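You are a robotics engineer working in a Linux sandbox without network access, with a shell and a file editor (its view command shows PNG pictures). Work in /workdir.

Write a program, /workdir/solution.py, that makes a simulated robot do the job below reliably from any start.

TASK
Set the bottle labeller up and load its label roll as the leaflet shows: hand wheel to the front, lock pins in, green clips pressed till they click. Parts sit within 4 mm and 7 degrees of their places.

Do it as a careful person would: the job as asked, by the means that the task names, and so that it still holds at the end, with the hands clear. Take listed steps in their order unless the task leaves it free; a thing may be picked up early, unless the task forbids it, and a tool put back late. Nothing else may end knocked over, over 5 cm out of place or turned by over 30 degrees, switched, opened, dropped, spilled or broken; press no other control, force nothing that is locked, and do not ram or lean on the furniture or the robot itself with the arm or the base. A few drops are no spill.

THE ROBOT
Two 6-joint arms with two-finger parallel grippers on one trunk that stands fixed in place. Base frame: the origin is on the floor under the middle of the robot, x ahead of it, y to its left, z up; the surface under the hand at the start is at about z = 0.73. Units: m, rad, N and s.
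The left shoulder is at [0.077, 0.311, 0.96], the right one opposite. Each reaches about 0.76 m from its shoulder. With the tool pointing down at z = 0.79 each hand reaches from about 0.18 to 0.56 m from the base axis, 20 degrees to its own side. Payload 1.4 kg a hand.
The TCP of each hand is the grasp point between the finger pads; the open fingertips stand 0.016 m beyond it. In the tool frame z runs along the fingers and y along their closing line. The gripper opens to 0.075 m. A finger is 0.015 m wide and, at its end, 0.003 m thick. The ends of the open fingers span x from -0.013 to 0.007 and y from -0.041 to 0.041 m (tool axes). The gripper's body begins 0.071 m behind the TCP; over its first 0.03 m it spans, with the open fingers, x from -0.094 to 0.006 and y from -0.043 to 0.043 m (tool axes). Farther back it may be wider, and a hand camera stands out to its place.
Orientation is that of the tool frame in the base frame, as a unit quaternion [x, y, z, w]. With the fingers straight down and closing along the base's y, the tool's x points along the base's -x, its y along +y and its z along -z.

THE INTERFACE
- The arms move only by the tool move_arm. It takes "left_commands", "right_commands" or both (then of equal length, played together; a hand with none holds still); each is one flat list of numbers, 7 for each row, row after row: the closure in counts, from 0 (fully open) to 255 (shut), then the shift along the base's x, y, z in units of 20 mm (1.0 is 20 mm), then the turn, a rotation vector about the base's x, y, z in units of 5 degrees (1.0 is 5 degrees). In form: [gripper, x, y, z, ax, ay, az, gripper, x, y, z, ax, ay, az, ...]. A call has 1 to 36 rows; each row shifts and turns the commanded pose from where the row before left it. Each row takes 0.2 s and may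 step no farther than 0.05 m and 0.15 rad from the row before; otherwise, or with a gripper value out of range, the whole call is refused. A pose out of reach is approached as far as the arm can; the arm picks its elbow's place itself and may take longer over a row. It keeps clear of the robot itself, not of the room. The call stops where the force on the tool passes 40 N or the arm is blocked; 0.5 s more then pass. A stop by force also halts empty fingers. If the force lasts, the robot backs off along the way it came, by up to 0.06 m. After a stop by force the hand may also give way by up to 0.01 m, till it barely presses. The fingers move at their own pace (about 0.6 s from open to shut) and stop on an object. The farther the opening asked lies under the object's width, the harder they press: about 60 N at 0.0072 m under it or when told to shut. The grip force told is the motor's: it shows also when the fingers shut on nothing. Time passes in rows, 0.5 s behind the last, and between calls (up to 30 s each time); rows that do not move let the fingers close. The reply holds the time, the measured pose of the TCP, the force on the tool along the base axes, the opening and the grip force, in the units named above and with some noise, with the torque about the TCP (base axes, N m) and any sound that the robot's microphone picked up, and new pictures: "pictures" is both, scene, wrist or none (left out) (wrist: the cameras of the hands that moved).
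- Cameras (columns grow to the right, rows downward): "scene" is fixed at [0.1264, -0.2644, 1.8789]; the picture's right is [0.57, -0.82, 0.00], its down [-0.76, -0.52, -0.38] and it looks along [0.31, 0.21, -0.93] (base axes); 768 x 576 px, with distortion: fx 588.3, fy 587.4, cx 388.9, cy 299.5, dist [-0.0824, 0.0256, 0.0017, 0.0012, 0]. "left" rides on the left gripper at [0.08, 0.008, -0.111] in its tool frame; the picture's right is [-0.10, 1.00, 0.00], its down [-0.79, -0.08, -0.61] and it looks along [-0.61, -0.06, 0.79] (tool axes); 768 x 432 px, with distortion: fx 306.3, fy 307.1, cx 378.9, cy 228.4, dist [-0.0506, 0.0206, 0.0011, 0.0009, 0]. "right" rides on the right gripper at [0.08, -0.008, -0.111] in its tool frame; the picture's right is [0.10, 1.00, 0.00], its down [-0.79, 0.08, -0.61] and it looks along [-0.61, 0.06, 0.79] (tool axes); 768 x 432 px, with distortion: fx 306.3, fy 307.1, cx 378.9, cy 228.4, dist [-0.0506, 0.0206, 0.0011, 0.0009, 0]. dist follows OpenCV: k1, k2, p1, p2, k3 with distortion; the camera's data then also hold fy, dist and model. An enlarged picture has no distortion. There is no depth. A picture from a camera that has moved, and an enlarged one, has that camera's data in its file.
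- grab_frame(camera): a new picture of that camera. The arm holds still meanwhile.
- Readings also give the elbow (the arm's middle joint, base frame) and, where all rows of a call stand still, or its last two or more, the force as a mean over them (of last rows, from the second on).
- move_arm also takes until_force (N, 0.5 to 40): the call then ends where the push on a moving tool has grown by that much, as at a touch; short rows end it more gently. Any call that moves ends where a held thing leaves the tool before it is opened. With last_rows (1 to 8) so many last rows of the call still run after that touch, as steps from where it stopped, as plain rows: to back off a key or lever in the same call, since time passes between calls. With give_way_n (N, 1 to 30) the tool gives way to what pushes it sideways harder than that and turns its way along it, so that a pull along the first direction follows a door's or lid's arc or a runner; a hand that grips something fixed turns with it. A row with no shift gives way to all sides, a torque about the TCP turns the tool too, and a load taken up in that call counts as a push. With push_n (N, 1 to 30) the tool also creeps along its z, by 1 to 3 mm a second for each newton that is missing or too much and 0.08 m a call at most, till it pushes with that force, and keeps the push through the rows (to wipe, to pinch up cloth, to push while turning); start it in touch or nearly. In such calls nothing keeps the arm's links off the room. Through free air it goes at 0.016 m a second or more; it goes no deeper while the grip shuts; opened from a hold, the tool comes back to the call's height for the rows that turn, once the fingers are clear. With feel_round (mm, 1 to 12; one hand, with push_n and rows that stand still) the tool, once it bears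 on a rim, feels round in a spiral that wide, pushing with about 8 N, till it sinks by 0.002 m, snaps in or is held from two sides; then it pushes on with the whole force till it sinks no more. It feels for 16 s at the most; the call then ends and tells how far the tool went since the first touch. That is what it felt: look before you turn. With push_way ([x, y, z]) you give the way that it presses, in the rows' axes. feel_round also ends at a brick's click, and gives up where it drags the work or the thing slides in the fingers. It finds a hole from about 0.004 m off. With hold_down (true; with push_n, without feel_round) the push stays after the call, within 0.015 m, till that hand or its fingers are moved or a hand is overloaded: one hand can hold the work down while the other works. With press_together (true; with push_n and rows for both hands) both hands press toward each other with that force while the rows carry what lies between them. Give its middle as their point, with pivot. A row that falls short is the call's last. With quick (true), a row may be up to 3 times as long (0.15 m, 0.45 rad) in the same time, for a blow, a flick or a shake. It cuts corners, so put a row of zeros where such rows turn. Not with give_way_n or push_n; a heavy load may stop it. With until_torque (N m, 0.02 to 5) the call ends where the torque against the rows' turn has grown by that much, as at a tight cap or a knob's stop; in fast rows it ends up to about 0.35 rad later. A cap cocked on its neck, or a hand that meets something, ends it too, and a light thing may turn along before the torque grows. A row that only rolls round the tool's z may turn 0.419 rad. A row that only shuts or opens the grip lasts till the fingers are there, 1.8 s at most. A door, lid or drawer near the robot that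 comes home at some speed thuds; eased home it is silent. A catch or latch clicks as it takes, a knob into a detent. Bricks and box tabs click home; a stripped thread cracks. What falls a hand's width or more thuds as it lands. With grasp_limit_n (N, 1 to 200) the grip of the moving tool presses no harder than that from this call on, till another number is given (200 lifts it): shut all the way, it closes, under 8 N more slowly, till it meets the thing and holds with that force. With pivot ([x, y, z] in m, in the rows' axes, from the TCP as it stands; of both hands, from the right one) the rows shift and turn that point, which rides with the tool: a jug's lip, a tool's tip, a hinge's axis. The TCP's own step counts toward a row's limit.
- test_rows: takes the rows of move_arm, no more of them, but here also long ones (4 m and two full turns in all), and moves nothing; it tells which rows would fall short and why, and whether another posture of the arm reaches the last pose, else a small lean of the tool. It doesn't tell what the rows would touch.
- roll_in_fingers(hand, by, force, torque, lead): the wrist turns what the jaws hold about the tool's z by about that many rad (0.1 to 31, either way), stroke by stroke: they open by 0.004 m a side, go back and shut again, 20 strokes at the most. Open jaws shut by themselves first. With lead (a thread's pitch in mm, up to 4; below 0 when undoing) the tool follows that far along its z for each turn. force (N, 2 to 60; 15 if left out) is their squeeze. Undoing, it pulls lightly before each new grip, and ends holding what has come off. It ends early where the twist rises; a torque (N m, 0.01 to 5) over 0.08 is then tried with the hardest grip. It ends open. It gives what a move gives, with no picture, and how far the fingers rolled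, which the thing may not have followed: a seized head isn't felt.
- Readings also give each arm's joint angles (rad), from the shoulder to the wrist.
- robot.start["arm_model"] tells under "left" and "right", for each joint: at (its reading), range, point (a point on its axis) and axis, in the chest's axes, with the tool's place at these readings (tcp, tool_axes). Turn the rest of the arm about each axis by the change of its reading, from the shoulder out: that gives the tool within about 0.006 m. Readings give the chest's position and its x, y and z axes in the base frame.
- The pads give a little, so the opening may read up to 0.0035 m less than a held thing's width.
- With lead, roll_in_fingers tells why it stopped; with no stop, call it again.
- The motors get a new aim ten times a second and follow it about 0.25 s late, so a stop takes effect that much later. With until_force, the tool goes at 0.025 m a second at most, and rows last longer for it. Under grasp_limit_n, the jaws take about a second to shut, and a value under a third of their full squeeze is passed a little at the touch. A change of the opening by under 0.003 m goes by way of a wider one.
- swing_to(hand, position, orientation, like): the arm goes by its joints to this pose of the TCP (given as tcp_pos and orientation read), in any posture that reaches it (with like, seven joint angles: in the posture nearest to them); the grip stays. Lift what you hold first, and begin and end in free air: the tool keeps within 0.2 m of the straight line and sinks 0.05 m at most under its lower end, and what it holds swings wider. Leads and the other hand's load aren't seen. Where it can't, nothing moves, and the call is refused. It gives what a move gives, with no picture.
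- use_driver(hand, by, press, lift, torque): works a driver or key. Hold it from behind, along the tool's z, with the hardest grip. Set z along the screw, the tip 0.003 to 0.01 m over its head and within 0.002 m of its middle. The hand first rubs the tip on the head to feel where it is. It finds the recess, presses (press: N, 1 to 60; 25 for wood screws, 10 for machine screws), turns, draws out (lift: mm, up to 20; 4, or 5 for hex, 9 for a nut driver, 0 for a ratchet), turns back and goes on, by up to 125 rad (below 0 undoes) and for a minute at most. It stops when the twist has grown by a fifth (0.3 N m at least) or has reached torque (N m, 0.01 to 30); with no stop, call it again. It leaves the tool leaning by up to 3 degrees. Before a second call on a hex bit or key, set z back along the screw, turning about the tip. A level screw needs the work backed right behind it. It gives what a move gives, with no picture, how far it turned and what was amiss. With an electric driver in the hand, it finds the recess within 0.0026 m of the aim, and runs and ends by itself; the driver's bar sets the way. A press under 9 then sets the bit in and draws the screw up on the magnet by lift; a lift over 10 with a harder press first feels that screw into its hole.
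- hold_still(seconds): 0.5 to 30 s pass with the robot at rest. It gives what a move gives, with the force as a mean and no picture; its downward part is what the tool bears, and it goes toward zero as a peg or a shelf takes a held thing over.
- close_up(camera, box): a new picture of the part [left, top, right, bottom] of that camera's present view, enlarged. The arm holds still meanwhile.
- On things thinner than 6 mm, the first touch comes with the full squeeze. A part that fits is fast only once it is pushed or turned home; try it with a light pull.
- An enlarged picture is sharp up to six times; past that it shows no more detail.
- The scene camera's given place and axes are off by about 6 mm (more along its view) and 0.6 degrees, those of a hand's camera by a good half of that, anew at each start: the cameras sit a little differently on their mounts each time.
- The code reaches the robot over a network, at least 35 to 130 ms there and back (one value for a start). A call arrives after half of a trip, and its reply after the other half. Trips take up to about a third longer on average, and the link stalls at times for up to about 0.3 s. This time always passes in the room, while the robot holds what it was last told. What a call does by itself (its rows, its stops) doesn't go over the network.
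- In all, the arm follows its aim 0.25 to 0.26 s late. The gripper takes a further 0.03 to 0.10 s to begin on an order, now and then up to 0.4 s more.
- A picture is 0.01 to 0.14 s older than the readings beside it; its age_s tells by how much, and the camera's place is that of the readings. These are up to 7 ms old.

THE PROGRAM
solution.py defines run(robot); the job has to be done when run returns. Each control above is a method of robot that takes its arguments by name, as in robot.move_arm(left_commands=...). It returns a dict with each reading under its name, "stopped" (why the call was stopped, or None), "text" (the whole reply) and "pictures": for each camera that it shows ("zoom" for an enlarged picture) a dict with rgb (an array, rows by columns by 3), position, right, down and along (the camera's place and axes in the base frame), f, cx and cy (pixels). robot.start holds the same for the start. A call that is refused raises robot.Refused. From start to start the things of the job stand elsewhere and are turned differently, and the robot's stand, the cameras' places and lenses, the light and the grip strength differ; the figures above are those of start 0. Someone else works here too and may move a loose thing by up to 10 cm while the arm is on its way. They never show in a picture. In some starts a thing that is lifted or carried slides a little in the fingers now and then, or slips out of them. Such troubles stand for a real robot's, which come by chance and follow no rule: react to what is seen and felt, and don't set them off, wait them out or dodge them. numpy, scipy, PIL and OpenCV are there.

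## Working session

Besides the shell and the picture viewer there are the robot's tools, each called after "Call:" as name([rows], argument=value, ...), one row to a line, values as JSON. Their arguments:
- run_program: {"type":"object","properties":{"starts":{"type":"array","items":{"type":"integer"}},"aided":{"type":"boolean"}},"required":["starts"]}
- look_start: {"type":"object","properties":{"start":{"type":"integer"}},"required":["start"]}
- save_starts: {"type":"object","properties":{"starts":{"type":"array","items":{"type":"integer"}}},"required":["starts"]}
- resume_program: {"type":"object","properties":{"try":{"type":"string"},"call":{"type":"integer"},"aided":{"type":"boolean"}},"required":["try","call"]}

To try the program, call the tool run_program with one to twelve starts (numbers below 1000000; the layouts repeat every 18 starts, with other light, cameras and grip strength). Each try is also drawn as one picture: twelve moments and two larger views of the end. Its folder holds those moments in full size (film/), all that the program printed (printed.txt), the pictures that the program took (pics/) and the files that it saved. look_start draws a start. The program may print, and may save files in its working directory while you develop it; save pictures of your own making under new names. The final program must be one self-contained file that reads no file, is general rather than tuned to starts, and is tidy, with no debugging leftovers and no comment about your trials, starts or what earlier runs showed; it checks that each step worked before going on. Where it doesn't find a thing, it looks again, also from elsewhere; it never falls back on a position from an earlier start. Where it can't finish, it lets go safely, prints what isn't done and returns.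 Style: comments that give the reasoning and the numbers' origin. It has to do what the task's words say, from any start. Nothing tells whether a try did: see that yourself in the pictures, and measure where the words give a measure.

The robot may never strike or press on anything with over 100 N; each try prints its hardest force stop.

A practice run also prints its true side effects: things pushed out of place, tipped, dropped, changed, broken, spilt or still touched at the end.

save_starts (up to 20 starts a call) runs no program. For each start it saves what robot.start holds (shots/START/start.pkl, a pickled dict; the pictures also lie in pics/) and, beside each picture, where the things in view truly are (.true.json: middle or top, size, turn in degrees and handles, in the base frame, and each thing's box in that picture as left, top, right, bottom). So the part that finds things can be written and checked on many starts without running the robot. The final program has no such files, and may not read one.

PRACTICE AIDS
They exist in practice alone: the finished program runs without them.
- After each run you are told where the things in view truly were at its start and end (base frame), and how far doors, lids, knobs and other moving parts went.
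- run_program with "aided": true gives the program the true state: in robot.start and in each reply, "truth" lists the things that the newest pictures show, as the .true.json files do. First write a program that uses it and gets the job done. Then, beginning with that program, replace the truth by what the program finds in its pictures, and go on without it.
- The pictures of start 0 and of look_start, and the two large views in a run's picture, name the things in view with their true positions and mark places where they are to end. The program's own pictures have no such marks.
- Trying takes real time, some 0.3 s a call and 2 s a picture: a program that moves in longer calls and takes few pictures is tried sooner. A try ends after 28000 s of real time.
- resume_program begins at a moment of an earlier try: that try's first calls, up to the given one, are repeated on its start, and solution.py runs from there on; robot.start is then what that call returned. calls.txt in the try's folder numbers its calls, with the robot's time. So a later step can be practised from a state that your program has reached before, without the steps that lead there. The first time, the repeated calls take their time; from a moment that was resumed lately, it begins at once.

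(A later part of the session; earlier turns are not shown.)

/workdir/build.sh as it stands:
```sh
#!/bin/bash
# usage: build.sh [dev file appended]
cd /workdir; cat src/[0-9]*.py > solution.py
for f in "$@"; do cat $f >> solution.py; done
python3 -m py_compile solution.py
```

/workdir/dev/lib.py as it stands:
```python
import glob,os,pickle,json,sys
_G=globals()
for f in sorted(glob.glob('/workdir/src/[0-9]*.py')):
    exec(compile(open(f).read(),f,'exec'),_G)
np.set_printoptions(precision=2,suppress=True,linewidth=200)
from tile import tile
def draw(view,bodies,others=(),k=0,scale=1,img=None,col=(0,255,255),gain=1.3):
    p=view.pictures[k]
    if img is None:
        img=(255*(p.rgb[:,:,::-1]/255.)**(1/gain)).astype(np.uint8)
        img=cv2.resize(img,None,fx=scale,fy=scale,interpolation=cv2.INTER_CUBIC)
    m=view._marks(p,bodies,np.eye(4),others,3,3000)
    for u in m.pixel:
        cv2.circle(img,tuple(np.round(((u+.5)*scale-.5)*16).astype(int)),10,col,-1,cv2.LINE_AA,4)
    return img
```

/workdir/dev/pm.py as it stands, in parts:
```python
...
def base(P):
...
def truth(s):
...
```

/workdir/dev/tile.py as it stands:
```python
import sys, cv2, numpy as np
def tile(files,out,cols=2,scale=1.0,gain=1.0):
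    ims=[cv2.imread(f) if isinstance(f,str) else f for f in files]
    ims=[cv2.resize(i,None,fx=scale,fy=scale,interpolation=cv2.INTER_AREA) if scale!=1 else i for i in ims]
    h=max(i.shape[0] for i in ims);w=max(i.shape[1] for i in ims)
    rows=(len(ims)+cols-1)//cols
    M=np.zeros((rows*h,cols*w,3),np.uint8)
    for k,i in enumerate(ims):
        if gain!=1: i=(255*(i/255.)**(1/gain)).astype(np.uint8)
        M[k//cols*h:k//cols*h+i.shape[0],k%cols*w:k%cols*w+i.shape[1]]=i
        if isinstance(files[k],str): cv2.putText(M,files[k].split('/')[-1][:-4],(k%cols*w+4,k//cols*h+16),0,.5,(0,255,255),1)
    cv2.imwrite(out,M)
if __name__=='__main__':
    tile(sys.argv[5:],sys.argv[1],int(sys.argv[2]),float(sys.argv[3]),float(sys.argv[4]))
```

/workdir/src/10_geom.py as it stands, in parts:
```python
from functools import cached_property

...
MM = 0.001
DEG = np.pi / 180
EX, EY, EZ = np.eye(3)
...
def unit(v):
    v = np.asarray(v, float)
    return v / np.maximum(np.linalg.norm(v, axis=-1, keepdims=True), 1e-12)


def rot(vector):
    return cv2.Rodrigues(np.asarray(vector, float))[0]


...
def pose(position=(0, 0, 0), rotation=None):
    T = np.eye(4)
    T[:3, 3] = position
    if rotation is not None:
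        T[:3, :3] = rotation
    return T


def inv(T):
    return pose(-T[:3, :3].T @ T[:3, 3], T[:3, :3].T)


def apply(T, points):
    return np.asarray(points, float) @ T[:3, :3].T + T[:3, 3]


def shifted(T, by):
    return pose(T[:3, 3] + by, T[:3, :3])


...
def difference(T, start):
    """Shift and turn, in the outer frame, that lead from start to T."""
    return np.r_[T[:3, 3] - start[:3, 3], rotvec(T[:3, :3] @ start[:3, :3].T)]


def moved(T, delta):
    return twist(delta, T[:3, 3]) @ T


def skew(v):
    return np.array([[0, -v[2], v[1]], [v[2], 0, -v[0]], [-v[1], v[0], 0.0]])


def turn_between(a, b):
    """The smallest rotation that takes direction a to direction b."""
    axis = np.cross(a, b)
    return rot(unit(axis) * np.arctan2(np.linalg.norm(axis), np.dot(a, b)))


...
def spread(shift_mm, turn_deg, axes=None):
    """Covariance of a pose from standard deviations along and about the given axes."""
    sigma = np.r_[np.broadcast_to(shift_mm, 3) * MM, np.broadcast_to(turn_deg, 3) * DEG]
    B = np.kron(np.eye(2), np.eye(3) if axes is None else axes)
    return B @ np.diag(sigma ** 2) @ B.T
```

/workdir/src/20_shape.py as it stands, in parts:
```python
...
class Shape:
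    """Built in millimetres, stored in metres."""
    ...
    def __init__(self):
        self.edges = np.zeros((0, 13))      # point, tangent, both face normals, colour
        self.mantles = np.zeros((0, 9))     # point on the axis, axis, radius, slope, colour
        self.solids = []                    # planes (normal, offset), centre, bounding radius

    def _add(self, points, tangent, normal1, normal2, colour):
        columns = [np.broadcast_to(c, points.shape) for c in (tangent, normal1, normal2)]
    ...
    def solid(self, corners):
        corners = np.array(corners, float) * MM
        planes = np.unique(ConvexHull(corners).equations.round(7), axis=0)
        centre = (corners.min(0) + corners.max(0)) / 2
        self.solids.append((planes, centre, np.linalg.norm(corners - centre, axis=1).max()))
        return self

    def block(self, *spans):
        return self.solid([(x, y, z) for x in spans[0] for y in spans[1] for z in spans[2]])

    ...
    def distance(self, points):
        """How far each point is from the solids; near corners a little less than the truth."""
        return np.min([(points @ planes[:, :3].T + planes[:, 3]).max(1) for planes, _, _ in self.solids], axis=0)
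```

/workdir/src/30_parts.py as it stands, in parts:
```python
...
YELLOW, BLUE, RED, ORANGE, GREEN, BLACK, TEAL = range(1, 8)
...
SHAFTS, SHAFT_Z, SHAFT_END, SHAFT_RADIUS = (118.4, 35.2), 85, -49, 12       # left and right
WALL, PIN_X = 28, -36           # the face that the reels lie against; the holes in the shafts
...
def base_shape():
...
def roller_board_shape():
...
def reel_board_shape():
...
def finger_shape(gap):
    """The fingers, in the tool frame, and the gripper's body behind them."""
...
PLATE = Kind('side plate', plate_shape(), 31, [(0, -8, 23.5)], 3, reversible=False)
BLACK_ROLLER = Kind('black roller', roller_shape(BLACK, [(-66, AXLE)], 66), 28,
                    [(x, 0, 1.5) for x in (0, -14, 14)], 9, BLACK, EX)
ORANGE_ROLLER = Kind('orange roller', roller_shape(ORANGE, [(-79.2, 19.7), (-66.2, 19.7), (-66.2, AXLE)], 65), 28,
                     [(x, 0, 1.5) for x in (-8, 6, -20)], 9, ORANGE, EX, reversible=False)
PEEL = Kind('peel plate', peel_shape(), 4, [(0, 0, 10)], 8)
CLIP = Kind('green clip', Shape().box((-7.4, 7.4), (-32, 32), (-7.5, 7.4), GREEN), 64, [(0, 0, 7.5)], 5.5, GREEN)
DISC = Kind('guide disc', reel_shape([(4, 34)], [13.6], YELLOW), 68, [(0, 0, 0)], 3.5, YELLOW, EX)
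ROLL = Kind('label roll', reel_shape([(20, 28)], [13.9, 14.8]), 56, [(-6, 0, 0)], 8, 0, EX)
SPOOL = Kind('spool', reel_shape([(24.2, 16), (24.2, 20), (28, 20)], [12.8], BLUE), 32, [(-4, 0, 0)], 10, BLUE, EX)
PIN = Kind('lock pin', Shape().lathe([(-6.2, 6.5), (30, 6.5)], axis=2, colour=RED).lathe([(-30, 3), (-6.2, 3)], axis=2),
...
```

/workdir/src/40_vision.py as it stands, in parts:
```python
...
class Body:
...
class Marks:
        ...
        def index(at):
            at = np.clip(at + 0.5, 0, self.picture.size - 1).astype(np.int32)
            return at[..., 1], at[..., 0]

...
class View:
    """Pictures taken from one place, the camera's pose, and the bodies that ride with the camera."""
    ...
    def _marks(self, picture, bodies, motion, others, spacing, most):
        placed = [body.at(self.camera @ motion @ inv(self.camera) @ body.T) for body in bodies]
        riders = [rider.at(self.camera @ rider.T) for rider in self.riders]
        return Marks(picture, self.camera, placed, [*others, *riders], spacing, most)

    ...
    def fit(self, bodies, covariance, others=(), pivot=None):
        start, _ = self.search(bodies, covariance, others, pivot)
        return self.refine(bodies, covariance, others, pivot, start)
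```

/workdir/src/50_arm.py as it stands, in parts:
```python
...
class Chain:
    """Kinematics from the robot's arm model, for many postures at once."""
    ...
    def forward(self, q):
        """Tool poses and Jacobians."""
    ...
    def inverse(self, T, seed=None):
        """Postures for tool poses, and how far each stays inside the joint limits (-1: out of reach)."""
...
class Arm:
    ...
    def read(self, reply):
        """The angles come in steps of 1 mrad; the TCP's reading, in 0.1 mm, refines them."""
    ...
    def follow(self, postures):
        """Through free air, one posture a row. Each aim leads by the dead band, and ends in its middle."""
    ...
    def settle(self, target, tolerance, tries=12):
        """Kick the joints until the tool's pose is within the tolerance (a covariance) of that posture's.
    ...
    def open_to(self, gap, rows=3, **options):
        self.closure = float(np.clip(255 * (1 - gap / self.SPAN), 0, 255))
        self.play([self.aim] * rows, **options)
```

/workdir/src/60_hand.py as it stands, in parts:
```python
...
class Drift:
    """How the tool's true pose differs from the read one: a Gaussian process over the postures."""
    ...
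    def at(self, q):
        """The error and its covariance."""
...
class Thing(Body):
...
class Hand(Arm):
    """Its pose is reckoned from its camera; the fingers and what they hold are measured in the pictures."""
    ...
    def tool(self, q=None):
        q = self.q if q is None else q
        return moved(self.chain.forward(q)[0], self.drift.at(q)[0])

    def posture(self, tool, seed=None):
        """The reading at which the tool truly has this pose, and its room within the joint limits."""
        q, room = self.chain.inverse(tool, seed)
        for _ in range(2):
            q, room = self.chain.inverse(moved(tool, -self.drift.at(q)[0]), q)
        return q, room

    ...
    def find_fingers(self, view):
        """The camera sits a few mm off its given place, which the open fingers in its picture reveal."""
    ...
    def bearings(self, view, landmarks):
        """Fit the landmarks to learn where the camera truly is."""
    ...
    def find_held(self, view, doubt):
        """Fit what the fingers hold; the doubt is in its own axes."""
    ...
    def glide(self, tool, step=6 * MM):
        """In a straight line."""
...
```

```bash
cd /workdir; cat > src/55_bench.py <<'E'
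# ---------------------------------------------------------------------------------------------
# The bench: what stands where, and what room that leaves a hand
# ---------------------------------------------------------------------------------------------

TABLE = 0.73
DOWN = np.diag([-1.0, 1, -1])           # the tool pointing down, closing along y
PAD = np.array([-2, 0, 8]) * MM         # the point between the pads that is laid on a part


@lru_cache(maxsize=None)
def hand_points(gap):
    """Points on a hand that is open by so many mm, in the tool frame, and the room that each one needs."""
    edges = finger_shape(gap).edges[::4, :3]
    lower, upper = ([-94, -gap / 2 - 24, -101], [7, gap / 2 + 24, -53])
    blocks = [(lower, upper), ([-50, -45, -200], [50, 45, -101]), ([55, -24, -135], [100, 24, -98])]   # wrist, camera
    grids = [np.stack(np.meshgrid(*np.linspace(a, b, 5).T), -1).reshape(-1, 3) * MM for a, b in blocks]
    points = np.vstack([edges, *grids])
    return points, 1 * MM + 0.06 * np.linalg.norm(points - PAD, axis=1)


class Bench:
    def __init__(self):
        self.base, self.boards, self.things = None, [], []
        self.table = Body(Shape().block((-3000, 3000), (-3000, 3000), (-500, 0)), pose(TABLE * EZ))

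    def landmarks(self):
        return [self.base, *self.boards]

    def bodies(self):
        return [*self.landmarks(), *self.things]

    def room(self, points, without=(), more=()):
        """How far each point is from the table and the things, as far as that is under 6 cm."""
        flat = points.reshape(-1, 3)
        room = np.minimum(flat[:, 2] - TABLE, 0.06)
        for body in [*self.bodies(), *more]:
            if body not in without:
                local = apply(inv(body.T), flat)
                near = np.flatnonzero((np.abs(local - body.shape.middle) < body.shape.half + 0.06).all(1))
                room[near] = np.minimum(room[near], body.shape.distance(local[near]))
        return room.reshape(points.shape[:-1])

    def spare(self, tools, gap, without=(), more=()):
        """For each pose of the fingers, the least room that the hand has beyond what it needs."""
        points, needed = hand_points(round(gap / MM))
        return (self.room(points @ tools[:, :3, :3].swapaxes(1, 2) + tools[:, None, :3, 3], without, more) - needed).min(1)

E
python3 - <<'E'
s=open('src/20_shape.py').read()
s=s.replace('''        self.solids = []                    # planes (normal, offset), centre, bounding radius
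''','''        self.solids = []                    # planes (normal, offset), centre, bounding radius
        self.corners = np.zeros((0, 3))
''')
s=s.replace('''        self.solids.append((planes, centre, np.linalg.norm(corners - centre, axis=1).max()))
''','''        self.solids.append((planes, centre, np.linalg.norm(corners - centre, axis=1).max()))
        self.corners = np.vstack([self.corners, corners])
        self.half = np.ptp(self.corners, axis=0) / 2
        self.middle = self.corners.min(0) + self.half
''')
open('src/20_shape.py','w').write(s)
s=open('src/10_geom.py').read()
s=s.replace("import cached_property","import cached_property, lru_cache")
open('src/10_geom.py','w').write(s)
s=open('src/55_bench.py').read()
s=s.replace("        self.table = Body(Shape().block((-3000, 3000), (-3000, 3000), (-500, 0)), pose(TABLE * EZ))\n","")
open('src/55_bench.py','w').write(s)
s=open('src/60_hand.py').read()
s+='''    def travel(self, target):
        """By the joints to a posture, over whatever is in the way."""
        points, needed = hand_points(round(self.gap / MM))
        if self.held:
            load = apply(self.hold, self.held.shape.corners[::3])
            points, needed = np.vstack([points, load]), np.r_[needed, np.full(len(load), 3 * MM)]
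        ends = np.array([self.q, target])
        tools = self.chain.forward(ends)[0]
        best = None
        for height in TABLE + np.array([0, 0.1, 0.13, 0.16, 0.19, 0.22]):
            raised = [shifted(T, EZ * max(height - T[2, 3], 0)) for T in tools]
            stops = [ends[0], *self.chain.inverse(raised, ends)[0], ends[1]]
            path = np.vstack([self._stretch(a, b) for a, b in zip(stops, stops[1:])])
            poses = np.array([self.tool(q) for q in path])
            spare = (self.bench.room(points @ poses[:, :3, :3].swapaxes(1, 2) + poses[:, None, :3, 3], [self.held])
                     - needed).min(1)
            # Fast moves cut corners by up to 2 cm; near the ends there may be less room than that.
            away = np.min([np.linalg.norm(poses[:, :3, 3] - T[:3, 3], axis=1) for T in tools], axis=0)
            lack = np.max(np.minimum(0.025, 0.5 * away) - spare)
            if best is None or lack < best[0]:
                best = lack, path
            if lack <= 0:
                break
        self.follow(best[1])

    def _stretch(self, start, end):
        """Postures on the line between two, a row apart."""
        speed = self.chain.forward(np.linspace(start, end, 5))[1] @ (end - start)
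        count = int(np.max(np.linalg.norm(speed.reshape(-1, 2, 3), axis=2) / (0.025, 0.1)) + 0.99)
        return np.linspace(start, end, count + 1)[1:] if count else np.array([end])

'''
open('src/60_hand.py','w').write(s)
E
cat > src/70_plan.py <<'E'
# ---------------------------------------------------------------------------------------------
# Choosing a grip that suits both where a part lies and where it goes
# ---------------------------------------------------------------------------------------------

HOVER = 28 * MM         # above a grip, the fingertips are clear of what they are to take
LOOKOUT = 70 * MM       # from here a part and its surroundings are in view


class Seat:
    """Where a kind of part goes. It first meets the labeller `depth` before the goal, going along `way`."""

    def __init__(self, name, kind, goal, way, depth, lean=25):
        self.name, self.kind, self.goal, self.way = name, kind, goal, way
        self.depth, self.lean = depth * MM, lean

    def before(self, distance):
        return shifted(self.goal, -distance * self.way)


def alikes(kind, T):
    """The poses in which a part looks the same as in this one."""
    turns = [np.eye(3)] if kind.axis is None else [rot(kind.axis * a * DEG) for a in range(0, 360, 12)]
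    if kind.axis is not None and abs(T[2, :3] @ kind.axis) < 0.9:
        spoke = EZ if kind.axis is EX else EX
        up = unit(T[2, :3] - (T[2, :3] @ kind.axis) * kind.axis)
        turns = [rot(kind.axis * np.arctan2(np.cross(spoke, up) @ kind.axis, spoke @ up)) @ R for R in turns]
    if kind.reversible:
        turns += [R @ rot(EZ * np.pi) for R in turns]
    return np.array([T @ pose(rotation=R) for R in turns])


def strain(hand, tools, gap, away, without, more=()):
    """The cost of being at these poses of the fingers and of backing away from them; infinite if it can't be."""
    cost = np.zeros(len(tools))
    for share in (0, 0.4, 1):
        open_ = np.flatnonzero(np.isfinite(cost))
        if len(open_):
            poses = np.array([shifted(T, share * away) for T in tools[open_]])
            error = hand.drift.at(hand.chain.inverse(poses[0])[0])[0]
            q, room = hand.chain.inverse([moved(T @ inv(hand.fingers), -error) for T in poses])
            room = np.minimum(room, q[:, 2] - 0.15)      # nearly stretched, the elbow can't make room for kicks
            cost[open_] += np.where(room < 0.1, np.inf, 8 * np.maximum(0.3 - room, 0))
            open_, poses = open_[room >= 0.1], poses[room >= 0.1]
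        if len(open_):
            spare = hand.bench.spare(poses, gap, without, more) / MM
            cost[open_] += np.where(spare < -2.5, np.inf, 0.05 * np.maximum(3 - spare, 0) ** 2)
    return cost


def grips(kind):
    """Poses of the fingers in a part's frame, each with its lean from the part's z and a cost."""
    rows = []
    for rank, hold in enumerate(kind.holds):
        for lean in range(0, 71, 5):
            R = rot(-EY * lean * DEG) @ DOWN
            rows.append((pose(hold - R @ PAD, R), lean, 0.4 * rank))
    return [np.array(column) for column in zip(*rows)]


def plan(hand, thing, seat):
    """The best grip: its cost, the thing's pose as the hand is to take it, and the fingers' pose in that."""
    kind = thing.kind
    holds, leans, cost = grips(kind)
    cost = cost + ((leans - seat.lean) / 15) ** 2
    cost += strain(hand, seat.goal @ holds, kind.width + 4 * MM, -(seat.depth + 0.03) * seat.way, [thing])
    poses = alikes(kind, thing.T)
    tools = poses[:, None] @ holds
    # Best is a level closing line; a hand that leans more than 55 degrees comes too low with its camera.
    cost = cost + (tools[..., 2, 1] / 0.3) ** 2
    pose_at, hold_at = np.nonzero(np.isfinite(cost) & (np.abs(tools[..., 2, 1]) < 0.65) & (tools[..., 2, 2] < -0.57))
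    if not len(pose_at):
        return np.inf, None, None
    cost = cost[pose_at, hold_at] + strain(hand, tools[pose_at, hold_at], kind.width + 2 * kind.clearance,
                                           LOOKOUT * EZ, [thing])
    best = cost.argmin()
    return cost[best], poses[pose_at[best]], holds[hold_at[best]]


def seats(base):
    """The leaflet's steps 2 to 9, in its order."""
    def seat(name, kind, place, way, depth, lean=25):
        return Seat(name, kind, base @ pose(np.array(place) * MM), base[:3, :3] @ way, depth, lean)

    def in_notch(notch, above):
        return 0, SOCKET_Y + notch[0], PLATE_TOP - notch[2] + above

    def on_shaft(name, kind, y, x):
        return seat(name, kind, (x, y, SHAFT_Z), EX, x + kind.shape.half[0] / MM - SHAFT_END, 30)

    left, right = SHAFTS
    sides = (('rear', SOCKET_X), ('front', -SOCKET_X))
    return [
        *(seat(side + ' side plate', PLATE, (x, SOCKET_Y, DECK + 27.5), -EZ, SOCKET_TOP - DECK) for side, x in sides),
        seat('black roller', BLACK_ROLLER, in_notch(BLACK_NOTCH, AXLE), -EZ, BLACK_NOTCH[2] + 10),
        seat('orange roller', ORANGE_ROLLER, in_notch(ORANGE_NOTCH, AXLE), -EZ, ORANGE_NOTCH[2] + 16),
        seat('peel plate', PEEL, in_notch(PEEL_NOTCH, -PEEL_EAR), -EZ, PEEL_NOTCH[2] + 18 + PEEL_EAR),
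        *(seat(side + ' clip', CLIP, (x, SOCKET_Y + KEY_NOTCH[0], PLATE_TOP + 0.5), -EZ, 7) for side, x in sides),
        on_shaft('inner disc', DISC, left, WALL - 4),
        on_shaft('label roll', ROLL, left, WALL - 28),
        on_shaft('spool', SPOOL, right, WALL - 28),
        on_shaft('outer disc', DISC, left, WALL - 52),
        *(seat(side + ' lock pin', PIN, (PIN_X, y, SHAFT_Z + SHAFT_RADIUS + 6), -EZ, 24, 35)
          for side, y in (('left', left), ('right', right)))]

E
cat > dev/aid.py <<'E'

# ===== dev aids =====
import pickle,sys,os,time,json
np.set_printoptions(precision=1,suppress=True,linewidth=220)
def note(*a):
    print(*[f'{x:.2f}' if isinstance(x,(float,np.floating)) else x for x in a],flush=True)
KINDS={'side plate':PLATE,'white peel plate':PEEL,'black roller':BLACK_ROLLER,'orange drive roller':ORANGE_ROLLER,'yellow guide disc':DISC,'label roll':ROLL,'blue take-up spool':SPOOL,'red lock pin':PIN,'green axle clip':CLIP}
def true_bench(s):
    L=json.load(open('/workdir/dev/truth.json'))[str(s%18)]; b=Bench()
    for n,T in L:
        T=np.array(T)
        if n=='labeller base': b.base=Body(base_shape(),T)
        elif 'board' in n: b.boards.append(Body(roller_board_shape() if n=='roller board' else reel_board_shape(),T))
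        else: b.things.append(Thing(KINDS[n],T))
    return b
E
cat > dev/mktruth.py <<'E'
from pm import *
out={}
for s in range(18):
    L=truth(s); names=[n for n,_ in L]
    if 'roller board' not in names:
        T=min([t for n,t in L if n=='side plate'],key=lambda t:t[0,3]); L.append(('roller board',T@pose((-.0598,.0352,-.0355))))
    if 'reel board' not in names:
        T=min([t for n,t in L if 'disc' in n],key=lambda t:t[0,3]); L.append(('reel board',T@pose((.1052,-.0506,-.042))))
    for n,t in L:
        if 'orange' in n and abs(t[2,3]-.7475)<.006:
            t[:3,:3]=t[:3,:3]@rot(EY*3*DEG)
    print(s,len(L),end='; ')
    out[s]=[(n,t.tolist()) for n,t in L]
json.dump(out,open('truth.json','w'))
E
cd dev; python3 mktruth.py; cat > t1.py <<'E'
from lib import *
exec(open('aid.py').read())
class R: pass
for s in range(18):
    r=R(); r.start=pickle.load(open(f'../shots/{s}/start.pkl','rb')); b=true_bench(s)
    H={h:Hand(r,h,b) for h in ('left','right')}; out=[]; t=time.time()
    for k,seat in enumerate(seats(b.base.T)):
        h=H['right' if k<7 else 'left']
        th=min([x for x in b.things if x.kind is seat.kind and not x.fitted],key=lambda x:x.T[0,3])
        c,T,G=plan(h,th,seat)
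        out.append('%s:%s'%(seat.name.split()[-1][:4],'--' if not np.isfinite(c) else '%.1f/%d/%d'%(c,round(np.degrees(np.arctan2(G[0,2],-G[2,2]))),round(np.degrees(np.arcsin((T@G)[2,1]))))))
        th.T=seat.goal; th.fitted=True
    print(s,' '.join(out),'%.0fs'%(time.time()-t))
E
python3 t1.py
```

```text
0 16; 1 16; 2 16; 3 16; 4 16; 5 16; 6 16; 7 16; 8 16; 9 16; 10 16; 11 16; 12 16; 13 16; 14 16; 15 16; 16 16; 17 16; 0 plat:0.0/25/0 plat:0.0/25/0 roll:0.0/25/0 roll:0.0/25/0 plat:0.0/25/0 clip:-- clip:-- disc:-- roll:0.0/30/0 spoo:0.6/20/0 disc:0.0/30/0 pin:1.1/35/0 pin:0.0/35/0 4s
1 plat:0.0/25/0 plat:0.0/25/0 roll:0.0/25/0 roll:0.0/25/0 plat:0.0/25/0 clip:-- clip:-- disc:-- roll:0.0/30/0 spoo:0.0/30/0 disc:0.0/30/0 pin:1.1/35/0 pin:0.0/35/0 3s
2 plat:0.0/25/0 plat:0.0/25/0 roll:0.2/25/0 roll:-- plat:0.0/25/0 clip:-- clip:-- disc:-- roll:0.0/30/0 spoo:0.0/30/0 disc:0.0/30/0 pin:1.1/35/0 pin:0.0/35/0 3s
3 plat:0.0/25/0 plat:0.1/30/0 roll:1.9/20/12 roll:0.0/25/0 plat:0.0/25/0 clip:-- clip:-- disc:-- roll:0.0/30/0 spoo:0.2/35/0 disc:0.0/30/0 pin:1.1/35/0 pin:0.0/35/0 3s
4 plat:0.0/25/0 plat:0.0/25/0 roll:0.0/25/0 roll:0.0/25/0 plat:0.0/25/0 clip:-- clip:-- disc:-- roll:0.0/30/0 spoo:0.0/30/0 disc:0.0/30/0 pin:1.1/35/0 pin:0.0/35/0 3s
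5 plat:0.0/25/0 plat:0.1/30/0 roll:0.0/25/0 roll:0.0/25/0 plat:0.0/25/0 clip:-- clip:-- disc:-- roll:0.0/30/0 spoo:-- disc:0.0/30/0 pin:1.1/35/0 pin:0.0/35/0 3s
6 plat:0.0/25/0 plat:0.0/25/0 roll:0.0/25/0 roll:5.7/10/-12 plat:0.0/25/0 clip:-- clip:-- disc:-- roll:0.1/25/0 spoo:0.0/30/0 disc:0.0/30/0 pin:1.1/35/0 pin:0.0/35/0 3s
7 plat:0.0/25/0 plat:0.0/25/0 roll:0.0/25/0 roll:0.0/25/0 plat:0.0/25/0 clip:-- clip:-- disc:-- roll:0.0/30/0 spoo:3.2/30/-12 disc:0.0/30/0 pin:1.1/35/0 pin:0.0/35/0 3s
8 plat:0.0/25/0 plat:0.0/25/0 roll:0.0/25/0 roll:0.0/25/0 plat:0.0/25/0 clip:-- clip:-- disc:-- roll:0.0/30/0 spoo:0.0/30/0 disc:0.0/30/0 pin:1.1/35/0 pin:0.0/35/0 3s
9 plat:0.0/25/0 plat:0.0/25/0 roll:0.0/25/0 roll:0.0/25/0 plat:0.0/25/0 clip:-- clip:-- disc:-- roll:0.0/30/0 spoo:0.0/30/0 disc:0.0/30/0 pin:1.1/35/0 pin:0.0/35/0 3s
10 plat:0.0/25/0 plat:0.0/25/0 roll:0.0/25/0 roll:0.0/25/0 plat:0.0/25/0 clip:-- clip:-- disc:-- roll:0.0/30/0 spoo:0.1/30/0 disc:0.0/30/0 pin:1.1/35/0 pin:0.0/35/0 4s
11 plat:0.0/25/0 plat:0.0/25/0 roll:0.0/25/0 roll:2.7/10/0 plat:0.0/25/0 clip:-- clip:-- disc:-- roll:0.0/30/0 spoo:0.0/30/0 disc:0.0/30/0 pin:1.1/35/0 pin:0.0/35/0 3s
12 plat:0.0/25/0 plat:0.0/25/0 roll:1.9/20/12 roll:0.0/25/0 plat:0.0/25/0 clip:-- clip:-- disc:-- roll:0.0/30/0 spoo:0.0/30/0 disc:0.0/30/0 pin:1.1/35/0 pin:0.0/35/0 3s
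13 plat:0.0/25/0 plat:0.0/25/0 roll:0.0/25/0 roll:-- plat:0.0/25/0 clip:-- clip:-- disc:-- roll:0.0/30/0 spoo:0.2/35/0 disc:0.0/30/0 pin:1.1/35/0 pin:0.0/35/0 3s
14 plat:0.0/25/0 plat:0.0/25/0 roll:0.0/25/0 roll:0.0/25/0 plat:0.0/25/0 clip:-- clip:-- disc:-- roll:0.0/30/0 spoo:0.0/30/0 disc:0.0/30/0 pin:1.1/35/0 pin:0.0/35/0 3s
15 plat:0.0/25/0 plat:0.0/25/0 roll:1.9/20/12 roll:0.0/25/0 plat:0.0/25/0 clip:-- clip:-- disc:-- roll:0.0/30/0 spoo:0.0/30/0 disc:0.0/30/0 pin:1.1/35/0 pin:0.0/35/0 3s
16 plat:0.0/25/0 plat:0.0/25/0 roll:1.9/20/12 roll:0.2/25/0 plat:0.0/25/0 clip:-- clip:-- disc:-- roll:0.0/30/0 spoo:0.1/30/0 disc:0.0/30/0 pin:1.1/35/0 pin:0.0/35/0 3s
17 plat:0.0/25/0 plat:0.4/35/0 roll:0.0/25/0 roll:0.0/25/0 plat:0.0/25/0 clip:-- clip:-- disc:-- roll:0.0/30/0 spoo:0.2/35/0 disc:0.0/30/0 pin:1.1/35/0 pin:0.0/35/0 4s
```

```bash
cd /workdir; python3 - <<'E'
s=open('src/30_parts.py').read()
s=s.replace("[(x, 0, 1.5) for x in (0, -14, 14)], 9, BLACK","[(x, 0, z) for z in (1.5, 5) for x in (0, -14, 14)], 6, BLACK")
s=s.replace("[(x, 0, 1.5) for x in (-8, 6, -20)], 9, ORANGE","[(x, 0, z) for z in (1.5, 5) for x in (-8, 6, -20)], 6, ORANGE")
s=s.replace("64, [(0, 0, 7.5)], 5.5","64, [(0, 0, 9.5)], 5.5")
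s=s.replace("68, [(0, 0, 0)], 3.5","68, [(-3.5, 0, 0)], 3.5")
s=s.replace("32, [(-4, 0, 0)], 10, BLUE","32, [(-4, 0, 0), (-4, 0, 4.5)], 7, BLUE")
open('src/30_parts.py','w').write(s)
s=open('src/70_plan.py').read()
s=s.replace("def on_shaft(name, kind, y, x):","def on_shaft(name, kind, y, x, lean=30):").replace("- SHAFT_END, 30)","- SHAFT_END, lean)").replace("DISC, left, WALL - 4)","DISC, left, WALL - 4, 40)")
s=s.replace("strain(hand, seat.goal @ holds,","strain(hand, seat.before(3 * MM) @ holds,")
open('src/70_plan.py','w').write(s)
E
cd dev; python3 t1.py
```

```text
0 plat:0.0/25/0 plat:0.0/25/0 roll:0.0/25/0 roll:0.0/25/0 plat:0.0/25/0 clip:-- clip:-- disc:0.8/45/0 roll:0.0/30/0 spoo:0.7/25/0 disc:0.0/30/0 pin:0.9/30/0 pin:0.0/35/0 6s
1 plat:0.0/25/0 plat:0.0/25/0 roll:0.0/25/0 roll:0.0/25/0 plat:0.0/25/0 clip:-- clip:0.7/20/0 disc:0.8/45/0 roll:0.0/30/0 spoo:0.2/30/0 disc:0.0/30/0 pin:0.9/30/0 pin:0.0/35/0 5s
2 plat:0.0/25/0 plat:0.0/25/0 roll:0.2/25/0 roll:3.2/15/-24 plat:0.0/25/0 clip:-- clip:-- disc:0.8/45/0 roll:0.0/30/0 spoo:0.2/30/0 disc:0.0/30/0 pin:0.9/30/0 pin:0.0/35/0 4s
3 plat:0.0/25/0 plat:0.1/30/0 roll:1.5/20/12 roll:0.0/25/0 plat:0.0/25/0 clip:0.7/20/0 clip:0.8/25/0 disc:0.8/45/0 roll:0.0/30/0 spoo:0.4/35/0 disc:0.0/30/0 pin:0.9/30/0 pin:0.0/35/0 4s
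4 plat:0.0/25/0 plat:0.0/25/0 roll:0.0/25/0 roll:0.0/25/0 plat:0.0/25/0 clip:-- clip:-- disc:0.8/45/0 roll:0.0/30/0 spoo:0.2/30/0 disc:0.0/30/0 pin:0.9/30/0 pin:0.0/35/0 5s
5 plat:0.0/25/0 plat:0.1/30/0 roll:0.0/25/0 roll:0.0/25/0 plat:0.0/25/0 clip:0.7/20/0 clip:-- disc:0.8/45/0 roll:0.0/30/0 spoo:2.7/35/-24 disc:0.0/30/0 pin:0.9/30/0 pin:0.0/35/0 6s
6 plat:0.0/25/0 plat:0.0/25/0 roll:0.0/25/0 roll:5.7/10/-12 plat:0.0/25/0 clip:-- clip:-- disc:0.8/45/0 roll:0.1/25/0 spoo:0.2/30/0 disc:0.0/30/0 pin:0.9/30/0 pin:0.0/35/0 7s
7 plat:0.0/25/0 plat:0.0/25/0 roll:0.0/25/0 roll:0.0/25/0 plat:0.0/25/0 clip:-- clip:-- disc:0.8/45/0 roll:0.0/30/0 spoo:2.4/15/0 disc:0.0/30/0 pin:0.9/30/0 pin:0.0/35/0 6s
8 plat:0.0/25/0 plat:0.0/25/0 roll:0.0/25/0 roll:0.0/25/0 plat:0.0/25/0 clip:-- clip:-- disc:0.8/45/0 roll:0.0/30/0 spoo:0.2/30/0 disc:0.0/30/0 pin:0.9/30/0 pin:0.0/35/0 5s
9 plat:0.0/25/0 plat:0.0/25/0 roll:0.0/25/0 roll:0.0/25/0 plat:0.0/25/0 clip:-- clip:0.7/20/0 disc:0.8/45/0 roll:0.0/30/0 spoo:0.2/30/0 disc:0.0/30/0 pin:0.9/30/0 pin:0.0/35/0 5s
10 plat:0.0/25/0 plat:0.0/25/0 roll:0.0/25/0 roll:0.0/25/0 plat:0.0/25/0 clip:0.7/20/0 clip:-- disc:0.8/45/0 roll:0.0/30/0 spoo:0.3/30/0 disc:0.0/30/0 pin:0.9/30/0 pin:0.0/35/0 6s
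11 plat:0.0/25/0 plat:0.0/25/0 roll:0.0/25/0 roll:2.7/10/0 plat:0.0/25/0 clip:0.7/20/0 clip:-- disc:0.8/45/0 roll:0.0/30/0 spoo:0.2/30/0 disc:0.0/30/0 pin:0.9/30/0 pin:0.0/35/0 4s
12 plat:0.0/25/0 plat:0.0/25/0 roll:1.5/20/12 roll:0.0/25/0 plat:0.0/25/0 clip:-- clip:-- disc:0.8/45/0 roll:0.0/30/0 spoo:0.2/30/0 disc:0.0/30/0 pin:0.9/30/0 pin:0.0/35/0 5s
13 plat:0.0/25/0 plat:0.0/25/0 roll:0.0/25/0 roll:-- plat:0.0/25/0 clip:-- clip:-- disc:0.8/45/0 roll:0.0/30/0 spoo:0.3/35/0 disc:0.0/30/0 pin:0.9/30/0 pin:0.0/35/0 5s
14 plat:0.0/25/0 plat:0.0/25/0 roll:0.0/25/0 roll:0.0/25/0 plat:0.0/25/0 clip:-- clip:-- disc:0.8/45/0 roll:0.0/30/0 spoo:0.2/30/0 disc:0.0/30/0 pin:0.9/30/0 pin:0.0/35/0 5s
15 plat:0.0/25/0 plat:0.0/25/0 roll:1.3/20/0 roll:0.0/25/0 plat:0.0/25/0 clip:0.7/20/0 clip:-- disc:0.8/45/0 roll:0.0/30/0 spoo:0.2/30/0 disc:0.0/30/0 pin:0.9/30/0 pin:0.0/35/0 6s
16 plat:0.0/25/0 plat:0.0/25/0 roll:1.5/20/12 roll:0.2/25/0 plat:0.0/25/0 clip:0.7/20/0 clip:-- disc:0.8/45/0 roll:0.0/30/0 spoo:0.2/30/0 disc:0.0/30/0 pin:0.9/30/0 pin:0.0/35/0 6s
17 plat:0.0/25/0 plat:0.4/35/0 roll:0.0/25/0 roll:0.0/25/0 plat:0.0/25/0 clip:1.4/20/0 clip:-- disc:0.8/45/0 roll:0.0/30/0 spoo:0.3/35/0 disc:0.0/30/0 pin:0.9/30/0 pin:0.0/35/0 8s
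```

```bash
cd /workdir; sed -i 's/64, \[(0, 0, 9.5)\], 5.5/64, [(0, 0, 9.5), (0, 0, 11)], 3/' src/30_parts.py; cd dev; sed -i 's/for s in range(18)/for s in map(int,sys.argv[1:])/' t1.py; python3 t1.py 0 2 5 13 17; cd ..
cat > src/80_work.py <<'E'
# ---------------------------------------------------------------------------------------------
# Taking a part and fitting it
# ---------------------------------------------------------------------------------------------

class Mishap(Exception):
    """A step didn't turn out as it should; the part has to be looked for anew."""


def tolerance(tool, point, shift_mm, turn_deg, axes):
    """The pose errors at the tool that keep a point, which rides with it, within these bounds."""
    carry = np.eye(6)
    carry[:3, 3:] = skew(point - tool[:3, 3])
    return carry @ spread(shift_mm, turn_deg, axes) @ carry.T


def box_of(shape, T):
    return apply(T, shape.middle + shape.half * np.array([(x, y, z) for x in (-1, 1) for y in (-1, 1) for z in (-1, 1)]))


def sight(hand, thing, doubt, zoom=True):
    """Look at a lying part and correct its pose."""
    bench = hand.bench
    view = hand.view(box_of(thing.shape, thing.T) if zoom else None)
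    hand.find_fingers(view)
    if not hand.bearings(view, bench.landmarks()):
        doubt = doubt + hand.drift.at(hand.q)[1]
    motion, _, share, count = view.fit([thing], doubt, [body for body in bench.bodies() if body is not thing])
    note('sight', thing.kind.name, share, count, difference(motion @ thing.T, thing.T) / np.repeat([MM, DEG], 3))
    snap(view, [thing.at(motion @ thing.T)], bench)
    if share < 0.45:
        raise Mishap('the %s is not where it was' % thing.kind.name)
    thing.T = motion @ thing.T


def upright(kind, T, like):
    """A round part's pose, turned about its axis to be as near to another as can be."""
    if kind.axis is None:
        return T
    return pose(T[:3, 3], turn_between(like[:3, :3] @ kind.axis, T[:3, :3] @ kind.axis) @ like[:3, :3])


def take(hand, thing, seat):
    kind = thing.kind
    cost, thing.T, grip = plan(hand, thing, seat)
    note('plan', cost, np.arctan2(grip[0, 2], -grip[2, 2]) / DEG)

    def over(height):
        return shifted(thing.T @ grip @ inv(hand.fingers), height * EZ)

    def close_in(height, bounds):
        hand.glide(over(height))
        done = hand.settle(hand.posture(over(height), hand.q)[0],
                           tolerance(over(height), apply(over(height), PAD), bounds, 1, thing.T[:3, :3]))
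        note('close in', done, difference(hand.tool(), over(height)) / np.repeat([MM, DEG], 3))

    hand.closure = 255 * max(1 - (kind.width + 2 * kind.clearance) / hand.SPAN, 0)
    hand.travel(hand.posture(over(LOOKOUT))[0])
    chosen = thing.T
    sight(hand, thing, spread(6, 4), zoom=False)
    thing.T = upright(kind, thing.T, chosen)
    hand.glide(over(HOVER))
    sight(hand, thing, spread(2.5, 2))
    thing.T = upright(kind, thing.T, chosen)
    close_in(HOVER, (3, 1.2, 6))
    close_in(0, (1.8, 1.2, 1.2))
    hand.open_to(0, 4)
    note('gap', hand.gap / MM, hand.reply[hand.side + '_gripper_force'])
    if not -4 * MM < hand.gap - kind.width < 2 * MM:
        raise Mishap('the fingers missed the %s' % kind.name)
    hand.held, hand.hold = thing, hand.fingers @ inv(grip)
    hand.glide(shifted(hand.tool(), 50 * MM * EZ))
    view = hand.view(box_of(thing.shape, hand.tool() @ hand.hold))
    if not hand.find_held(view, spread(2.5, 3)):
        raise Mishap('the %s is not in the fingers' % kind.name)
    snap(view, [thing.at(view.camera @ inv(hand.mount) @ hand.hold)], hand.bench)

E
cat >> dev/aid.py <<'E'
SNAP=[0]
def snap(view,bodies,bench,tag=''):
    p=view.pictures[-1]; img=(255*(p.rgb[:,:,::-1]/255.)**(1/1.3)).astype(np.uint8)
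    v=View(view.pictures,view.camera,view.riders[:1])
    for B,O,col,vv in ((bench.landmarks(),[t for t in bench.things if not any(t.shape is b.shape and np.linalg.norm(t.T[:3,3]-b.T[:3,3])<.015 for b in bodies)]+bodies,(255,128,0),v),(bodies,bench.landmarks(),(0,255,255),v),([view.riders[0].at(view.camera@view.riders[0].T)],bodies,(255,0,255),View(view.pictures,view.camera)))[:3 if view.riders else 2]:
        try: m=vv._marks(p,B,np.eye(4),O,5,3000)
        except Exception: continue
        for u in m.pixel: cv2.circle(img,tuple(np.round(u*16).astype(int)),11,col,-1,cv2.LINE_AA,4)
    SNAP[0]+=1; cv2.imwrite(f's{SNAP[0]:03d}.jpg',img,[1,92]); print('  snap',SNAP[0])
    pickle.dump(([dict(rgb=q.rgb,focal=q.focal,centre=q.centre,dist=q.dist) for q in view.pictures],view.camera,[(b.T,) for b in bodies],[r.T for r in view.riders]),open(f's{SNAP[0]:03d}.pkl','wb')) if KEEP else None
KEEP=False
class Counted:
    def __init__(s,r,n=0): s.r=r; s.n=n; s.start=r.start; s.Refused=r.Refused; s.t=0
    def __getattr__(s,k):
        f=getattr(s.r,k)
        def g(**a):
            s.n+=1; r=f(**a); s.t=r.get('t',s.t)
            if r.get('stopped'): print('STOPPED',r['stopped'])
            extra=[l for l in r['text'].split('\n') if 'sound' in l or 'click' in l or 'thud' in l]
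            if extra: print('SOUND',extra,[k for k in r if 'sound' in k])
            return r
        return g
def start_no(): return int(os.getcwd().split('start')[-1].split('_')[0])
def checkpoint(name,robot,bench,hands):
    print('== checkpoint',name,'call',robot.n,'t',robot.t)
    st=dict(n=robot.n,base=bench.base.T,boards=[(b.T,len(b.shape.edges)) for b in bench.boards],things=[(t.kind.name,t.T,t.fitted) for t in bench.things],hands={})
    for s,h in hands.items():
        d={k:v for k,v in h.__dict__.items() if k not in('robot','bench','chain','drift','held','reply')}
        st['hands'][s]=(d,h.chain.__dict__,{k:v for k,v in h.drift.__dict__.items() if k!='chain'},bench.things.index(h.held) if h.held else None)
    pickle.dump(st,open(f'cp_{name}.pkl','wb'))
def restore(path,robot):
    st=pickle.load(open(path,'rb')); robot=Counted(robot,st['n']); b=Bench(); b.base=Body(base_shape(),st['base'])
    sh=[roller_board_shape(),reel_board_shape()]
    b.boards=[Body(min(sh,key=lambda s:abs(len(s.edges)-n)),T) for T,n in st['boards']]
    for n,T,f in st['things']:
        t=Thing([k for k in KINDS.values() if k.name==n][0],T); t.fitted=f; b.things.append(t)
    hands={}
    for s,(d,c,dr,held) in st['hands'].items():
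        h=Hand.__new__(Hand); h.__dict__.update(d); h.robot=robot; h.bench=b; h.chain=Chain.__new__(Chain); h.chain.__dict__.update(c)
        h.drift=Drift(h.chain); h.drift.__dict__.update(dr); h.held=None if held is None else b.things[held]; hands[s]=h
    return robot,b,hands
E
cat > dev/e2.py <<'E'
def run(robot):
    robot=Counted(robot); b=true_bench(start_no()); H={s:Hand(robot,s,b) for s in ('left','right')}
    h=H['right']; S=seats(b.base.T)
    v=h.view(); h.find_fingers(v); h.bearings(v,b.landmarks())
    th=min([x for x in b.things if x.kind is PLATE],key=lambda x:x.T[0,3])
    take(h,th,S[0]); checkpoint('p1',robot,b,H)
E
./build.sh dev/aid.py dev/e2.py
```

```text
0 plat:0.0/25/0 plat:0.0/25/0 roll:0.0/25/0 roll:0.0/25/0 plat:0.0/25/0 clip:-- clip:2.8/10/0 disc:0.8/45/0 roll:0.0/30/0 spoo:0.7/25/0 disc:0.0/30/0 pin:0.9/30/0 pin:0.0/35/0 10s
2 plat:0.0/25/0 plat:0.0/25/0 roll:0.2/25/0 roll:3.2/15/-24 plat:0.0/25/0 clip:-- clip:2.3/15/0 disc:0.8/45/0 roll:0.0/30/0 spoo:0.2/30/0 disc:0.0/30/0 pin:0.9/30/0 pin:0.0/35/0 8s
5 plat:0.0/25/0 plat:0.1/30/0 roll:0.0/25/0 roll:0.0/25/0 plat:0.0/25/0 clip:0.7/25/0 clip:-- disc:0.8/45/0 roll:0.0/30/0 spoo:2.7/35/-24 disc:0.0/30/0 pin:0.9/30/0 pin:0.0/35/0 7s
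13 plat:0.0/25/0 plat:0.0/25/0 roll:0.0/25/0 roll:-- plat:0.0/25/0 clip:2.3/15/0 clip:2.3/15/0 disc:0.8/45/0 roll:0.0/30/0 spoo:0.3/35/0 disc:0.0/30/0 pin:0.9/30/0 pin:0.0/35/0 6s
17 plat:0.0/25/0 plat:0.4/35/0 roll:0.0/25/0 roll:0.0/25/0 plat:0.0/25/0 clip:0.8/25/0 clip:-- disc:0.8/45/0 roll:0.0/30/0 spoo:0.3/35/0 disc:0.0/30/0 pin:0.9/30/0 pin:0.0/35/0 6s
```

Call:
run_program(starts=[1], aided=true)

```text
start 1: the program ran to its end; ended at 23 s after 17 calls; force stops 0; side effects: lb cheek0 is still touched; picture: runs/012_start1/film.png
truly, at the start (base frame, m): yellow guide disc middle [0.389, 0.324, 0.772], turned -87.0 degrees; yellow guide disc middle [0.469, 0.327, 0.772], turned -87.0 degrees; label roll middle [0.489, 0.235, 0.767], turned -153.0 degrees; blue take-up spool middle [0.34, 0.108, 0.75], turned 167.0 degrees; red lock pin middle [0.578, 0.357, 0.77], turned -87.0 degrees; red lock pin middle [0.58, 0.302, 0.77], turned -87.0 degrees; side plate middle [0.55, -0.38, 0.765], turned -90.0 degrees; side plate middle [0.608, -0.38, 0.765], turned -90.0 degrees; orange drive roller middle [0.48, -0.45, 0.752], turned 155.0 degrees; black roller middle [0.351, -0.05, 0.744], turned 19.0 degrees; white peel plate middle [0.43, -0.273, 0.756], turned -90.0 degrees; green axle clip middle [0.55, -0.277, 0.745], turned -90.0 degrees; green axle clip middle [0.614, -0.247, 0.745], turned 59.0 degrees; labeller base middle [0.52, -0.025, 0.782], turned -90.0 degrees; reel board middle [0.496, 0.278, 0.748], turned -87.0 degrees; roller board middle [0.49, -0.345, 0.74], turned -90.0 degrees
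truly, at the end (base frame, m): yellow guide disc middle [0.389, 0.324, 0.772], turned -87.0 degrees; yellow guide disc middle [0.469, 0.327, 0.772], turned -87.0 degrees; label roll middle [0.489, 0.235, 0.767], turned -153.0 degrees; blue take-up spool middle [0.34, 0.108, 0.75], turned 167.0 degrees; red lock pin middle [0.578, 0.357, 0.77], turned -87.0 degrees; red lock pin middle [0.58, 0.302, 0.77], turned -87.0 degrees; side plate middle [0.539, -0.378, 0.799], turned -90.0 degrees; side plate middle [0.608, -0.38, 0.765], turned -90.0 degrees; orange drive roller middle [0.48, -0.45, 0.752], turned 155.0 degrees; black roller middle [0.351, -0.05, 0.744], turned 19.0 degrees; white peel plate middle [0.43, -0.273, 0.756], turned -90.0 degrees; green axle clip middle [0.55, -0.277, 0.745], turned -90.0 degrees; green axle clip middle [0.614, -0.247, 0.745], turned 58.0 degrees; roller board middle [0.49, -0.345, 0.74], turned -90.0 degrees; labeller leaflet middle [0.787, -0.364, 0.863], turned -84.0 degrees; labeller base middle [0.52, -0.025, 0.782], turned -90.0 degrees
fingers 0.87 [-1.  -4.1 -0.9]
bearings 0.81 598 [ -9.3 -12.1   1.6  -4.7  -4.6   3.5]
plan 0.00 25.00
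fingers 0.88 [-0.5 -4.1 -1.5]
bearings 0.83 520 [ 2.4 10.2  7.9 -0.6 -1.2  0. ]
sight side plate 0.87 292 [ 0.6 -0.4  0.4  0.1 -0.8  0.2]
  snap 1
fingers 0.90 [-0.5 -4.  -1.6]
bearings 0.89 730 [ 0.7  1.5  1.5 -0.1  0.  -0.2]
sight side plate 0.88 1006 [-0.2  0.  -0.   0.   0.3  0. ]
  snap 2
close in True [ 0.9 -0.3  0.2  0.  -0.3 -0.3]
close in True [-0.6  0.5  1.  -0.1  0.2  0. ]
gap 30.70 55.20
held 0.86 982 [ 0.6  0.1 -0.5 -0.  -0.5 -0. ]
  snap 3
== checkpoint p1 call 17 t 23.1
```

```bash
cd /workdir; python3 dev/tile.py pics/t.png 2 1 1 runs/012_start1/s002.jpg runs/012_start1/s003.jpg; tail -3 runs/012_start1/calls.txt
```

```text
15 23.1 s move_arm
16 23.2 s grab_frame
17 23.3 s close_up
```

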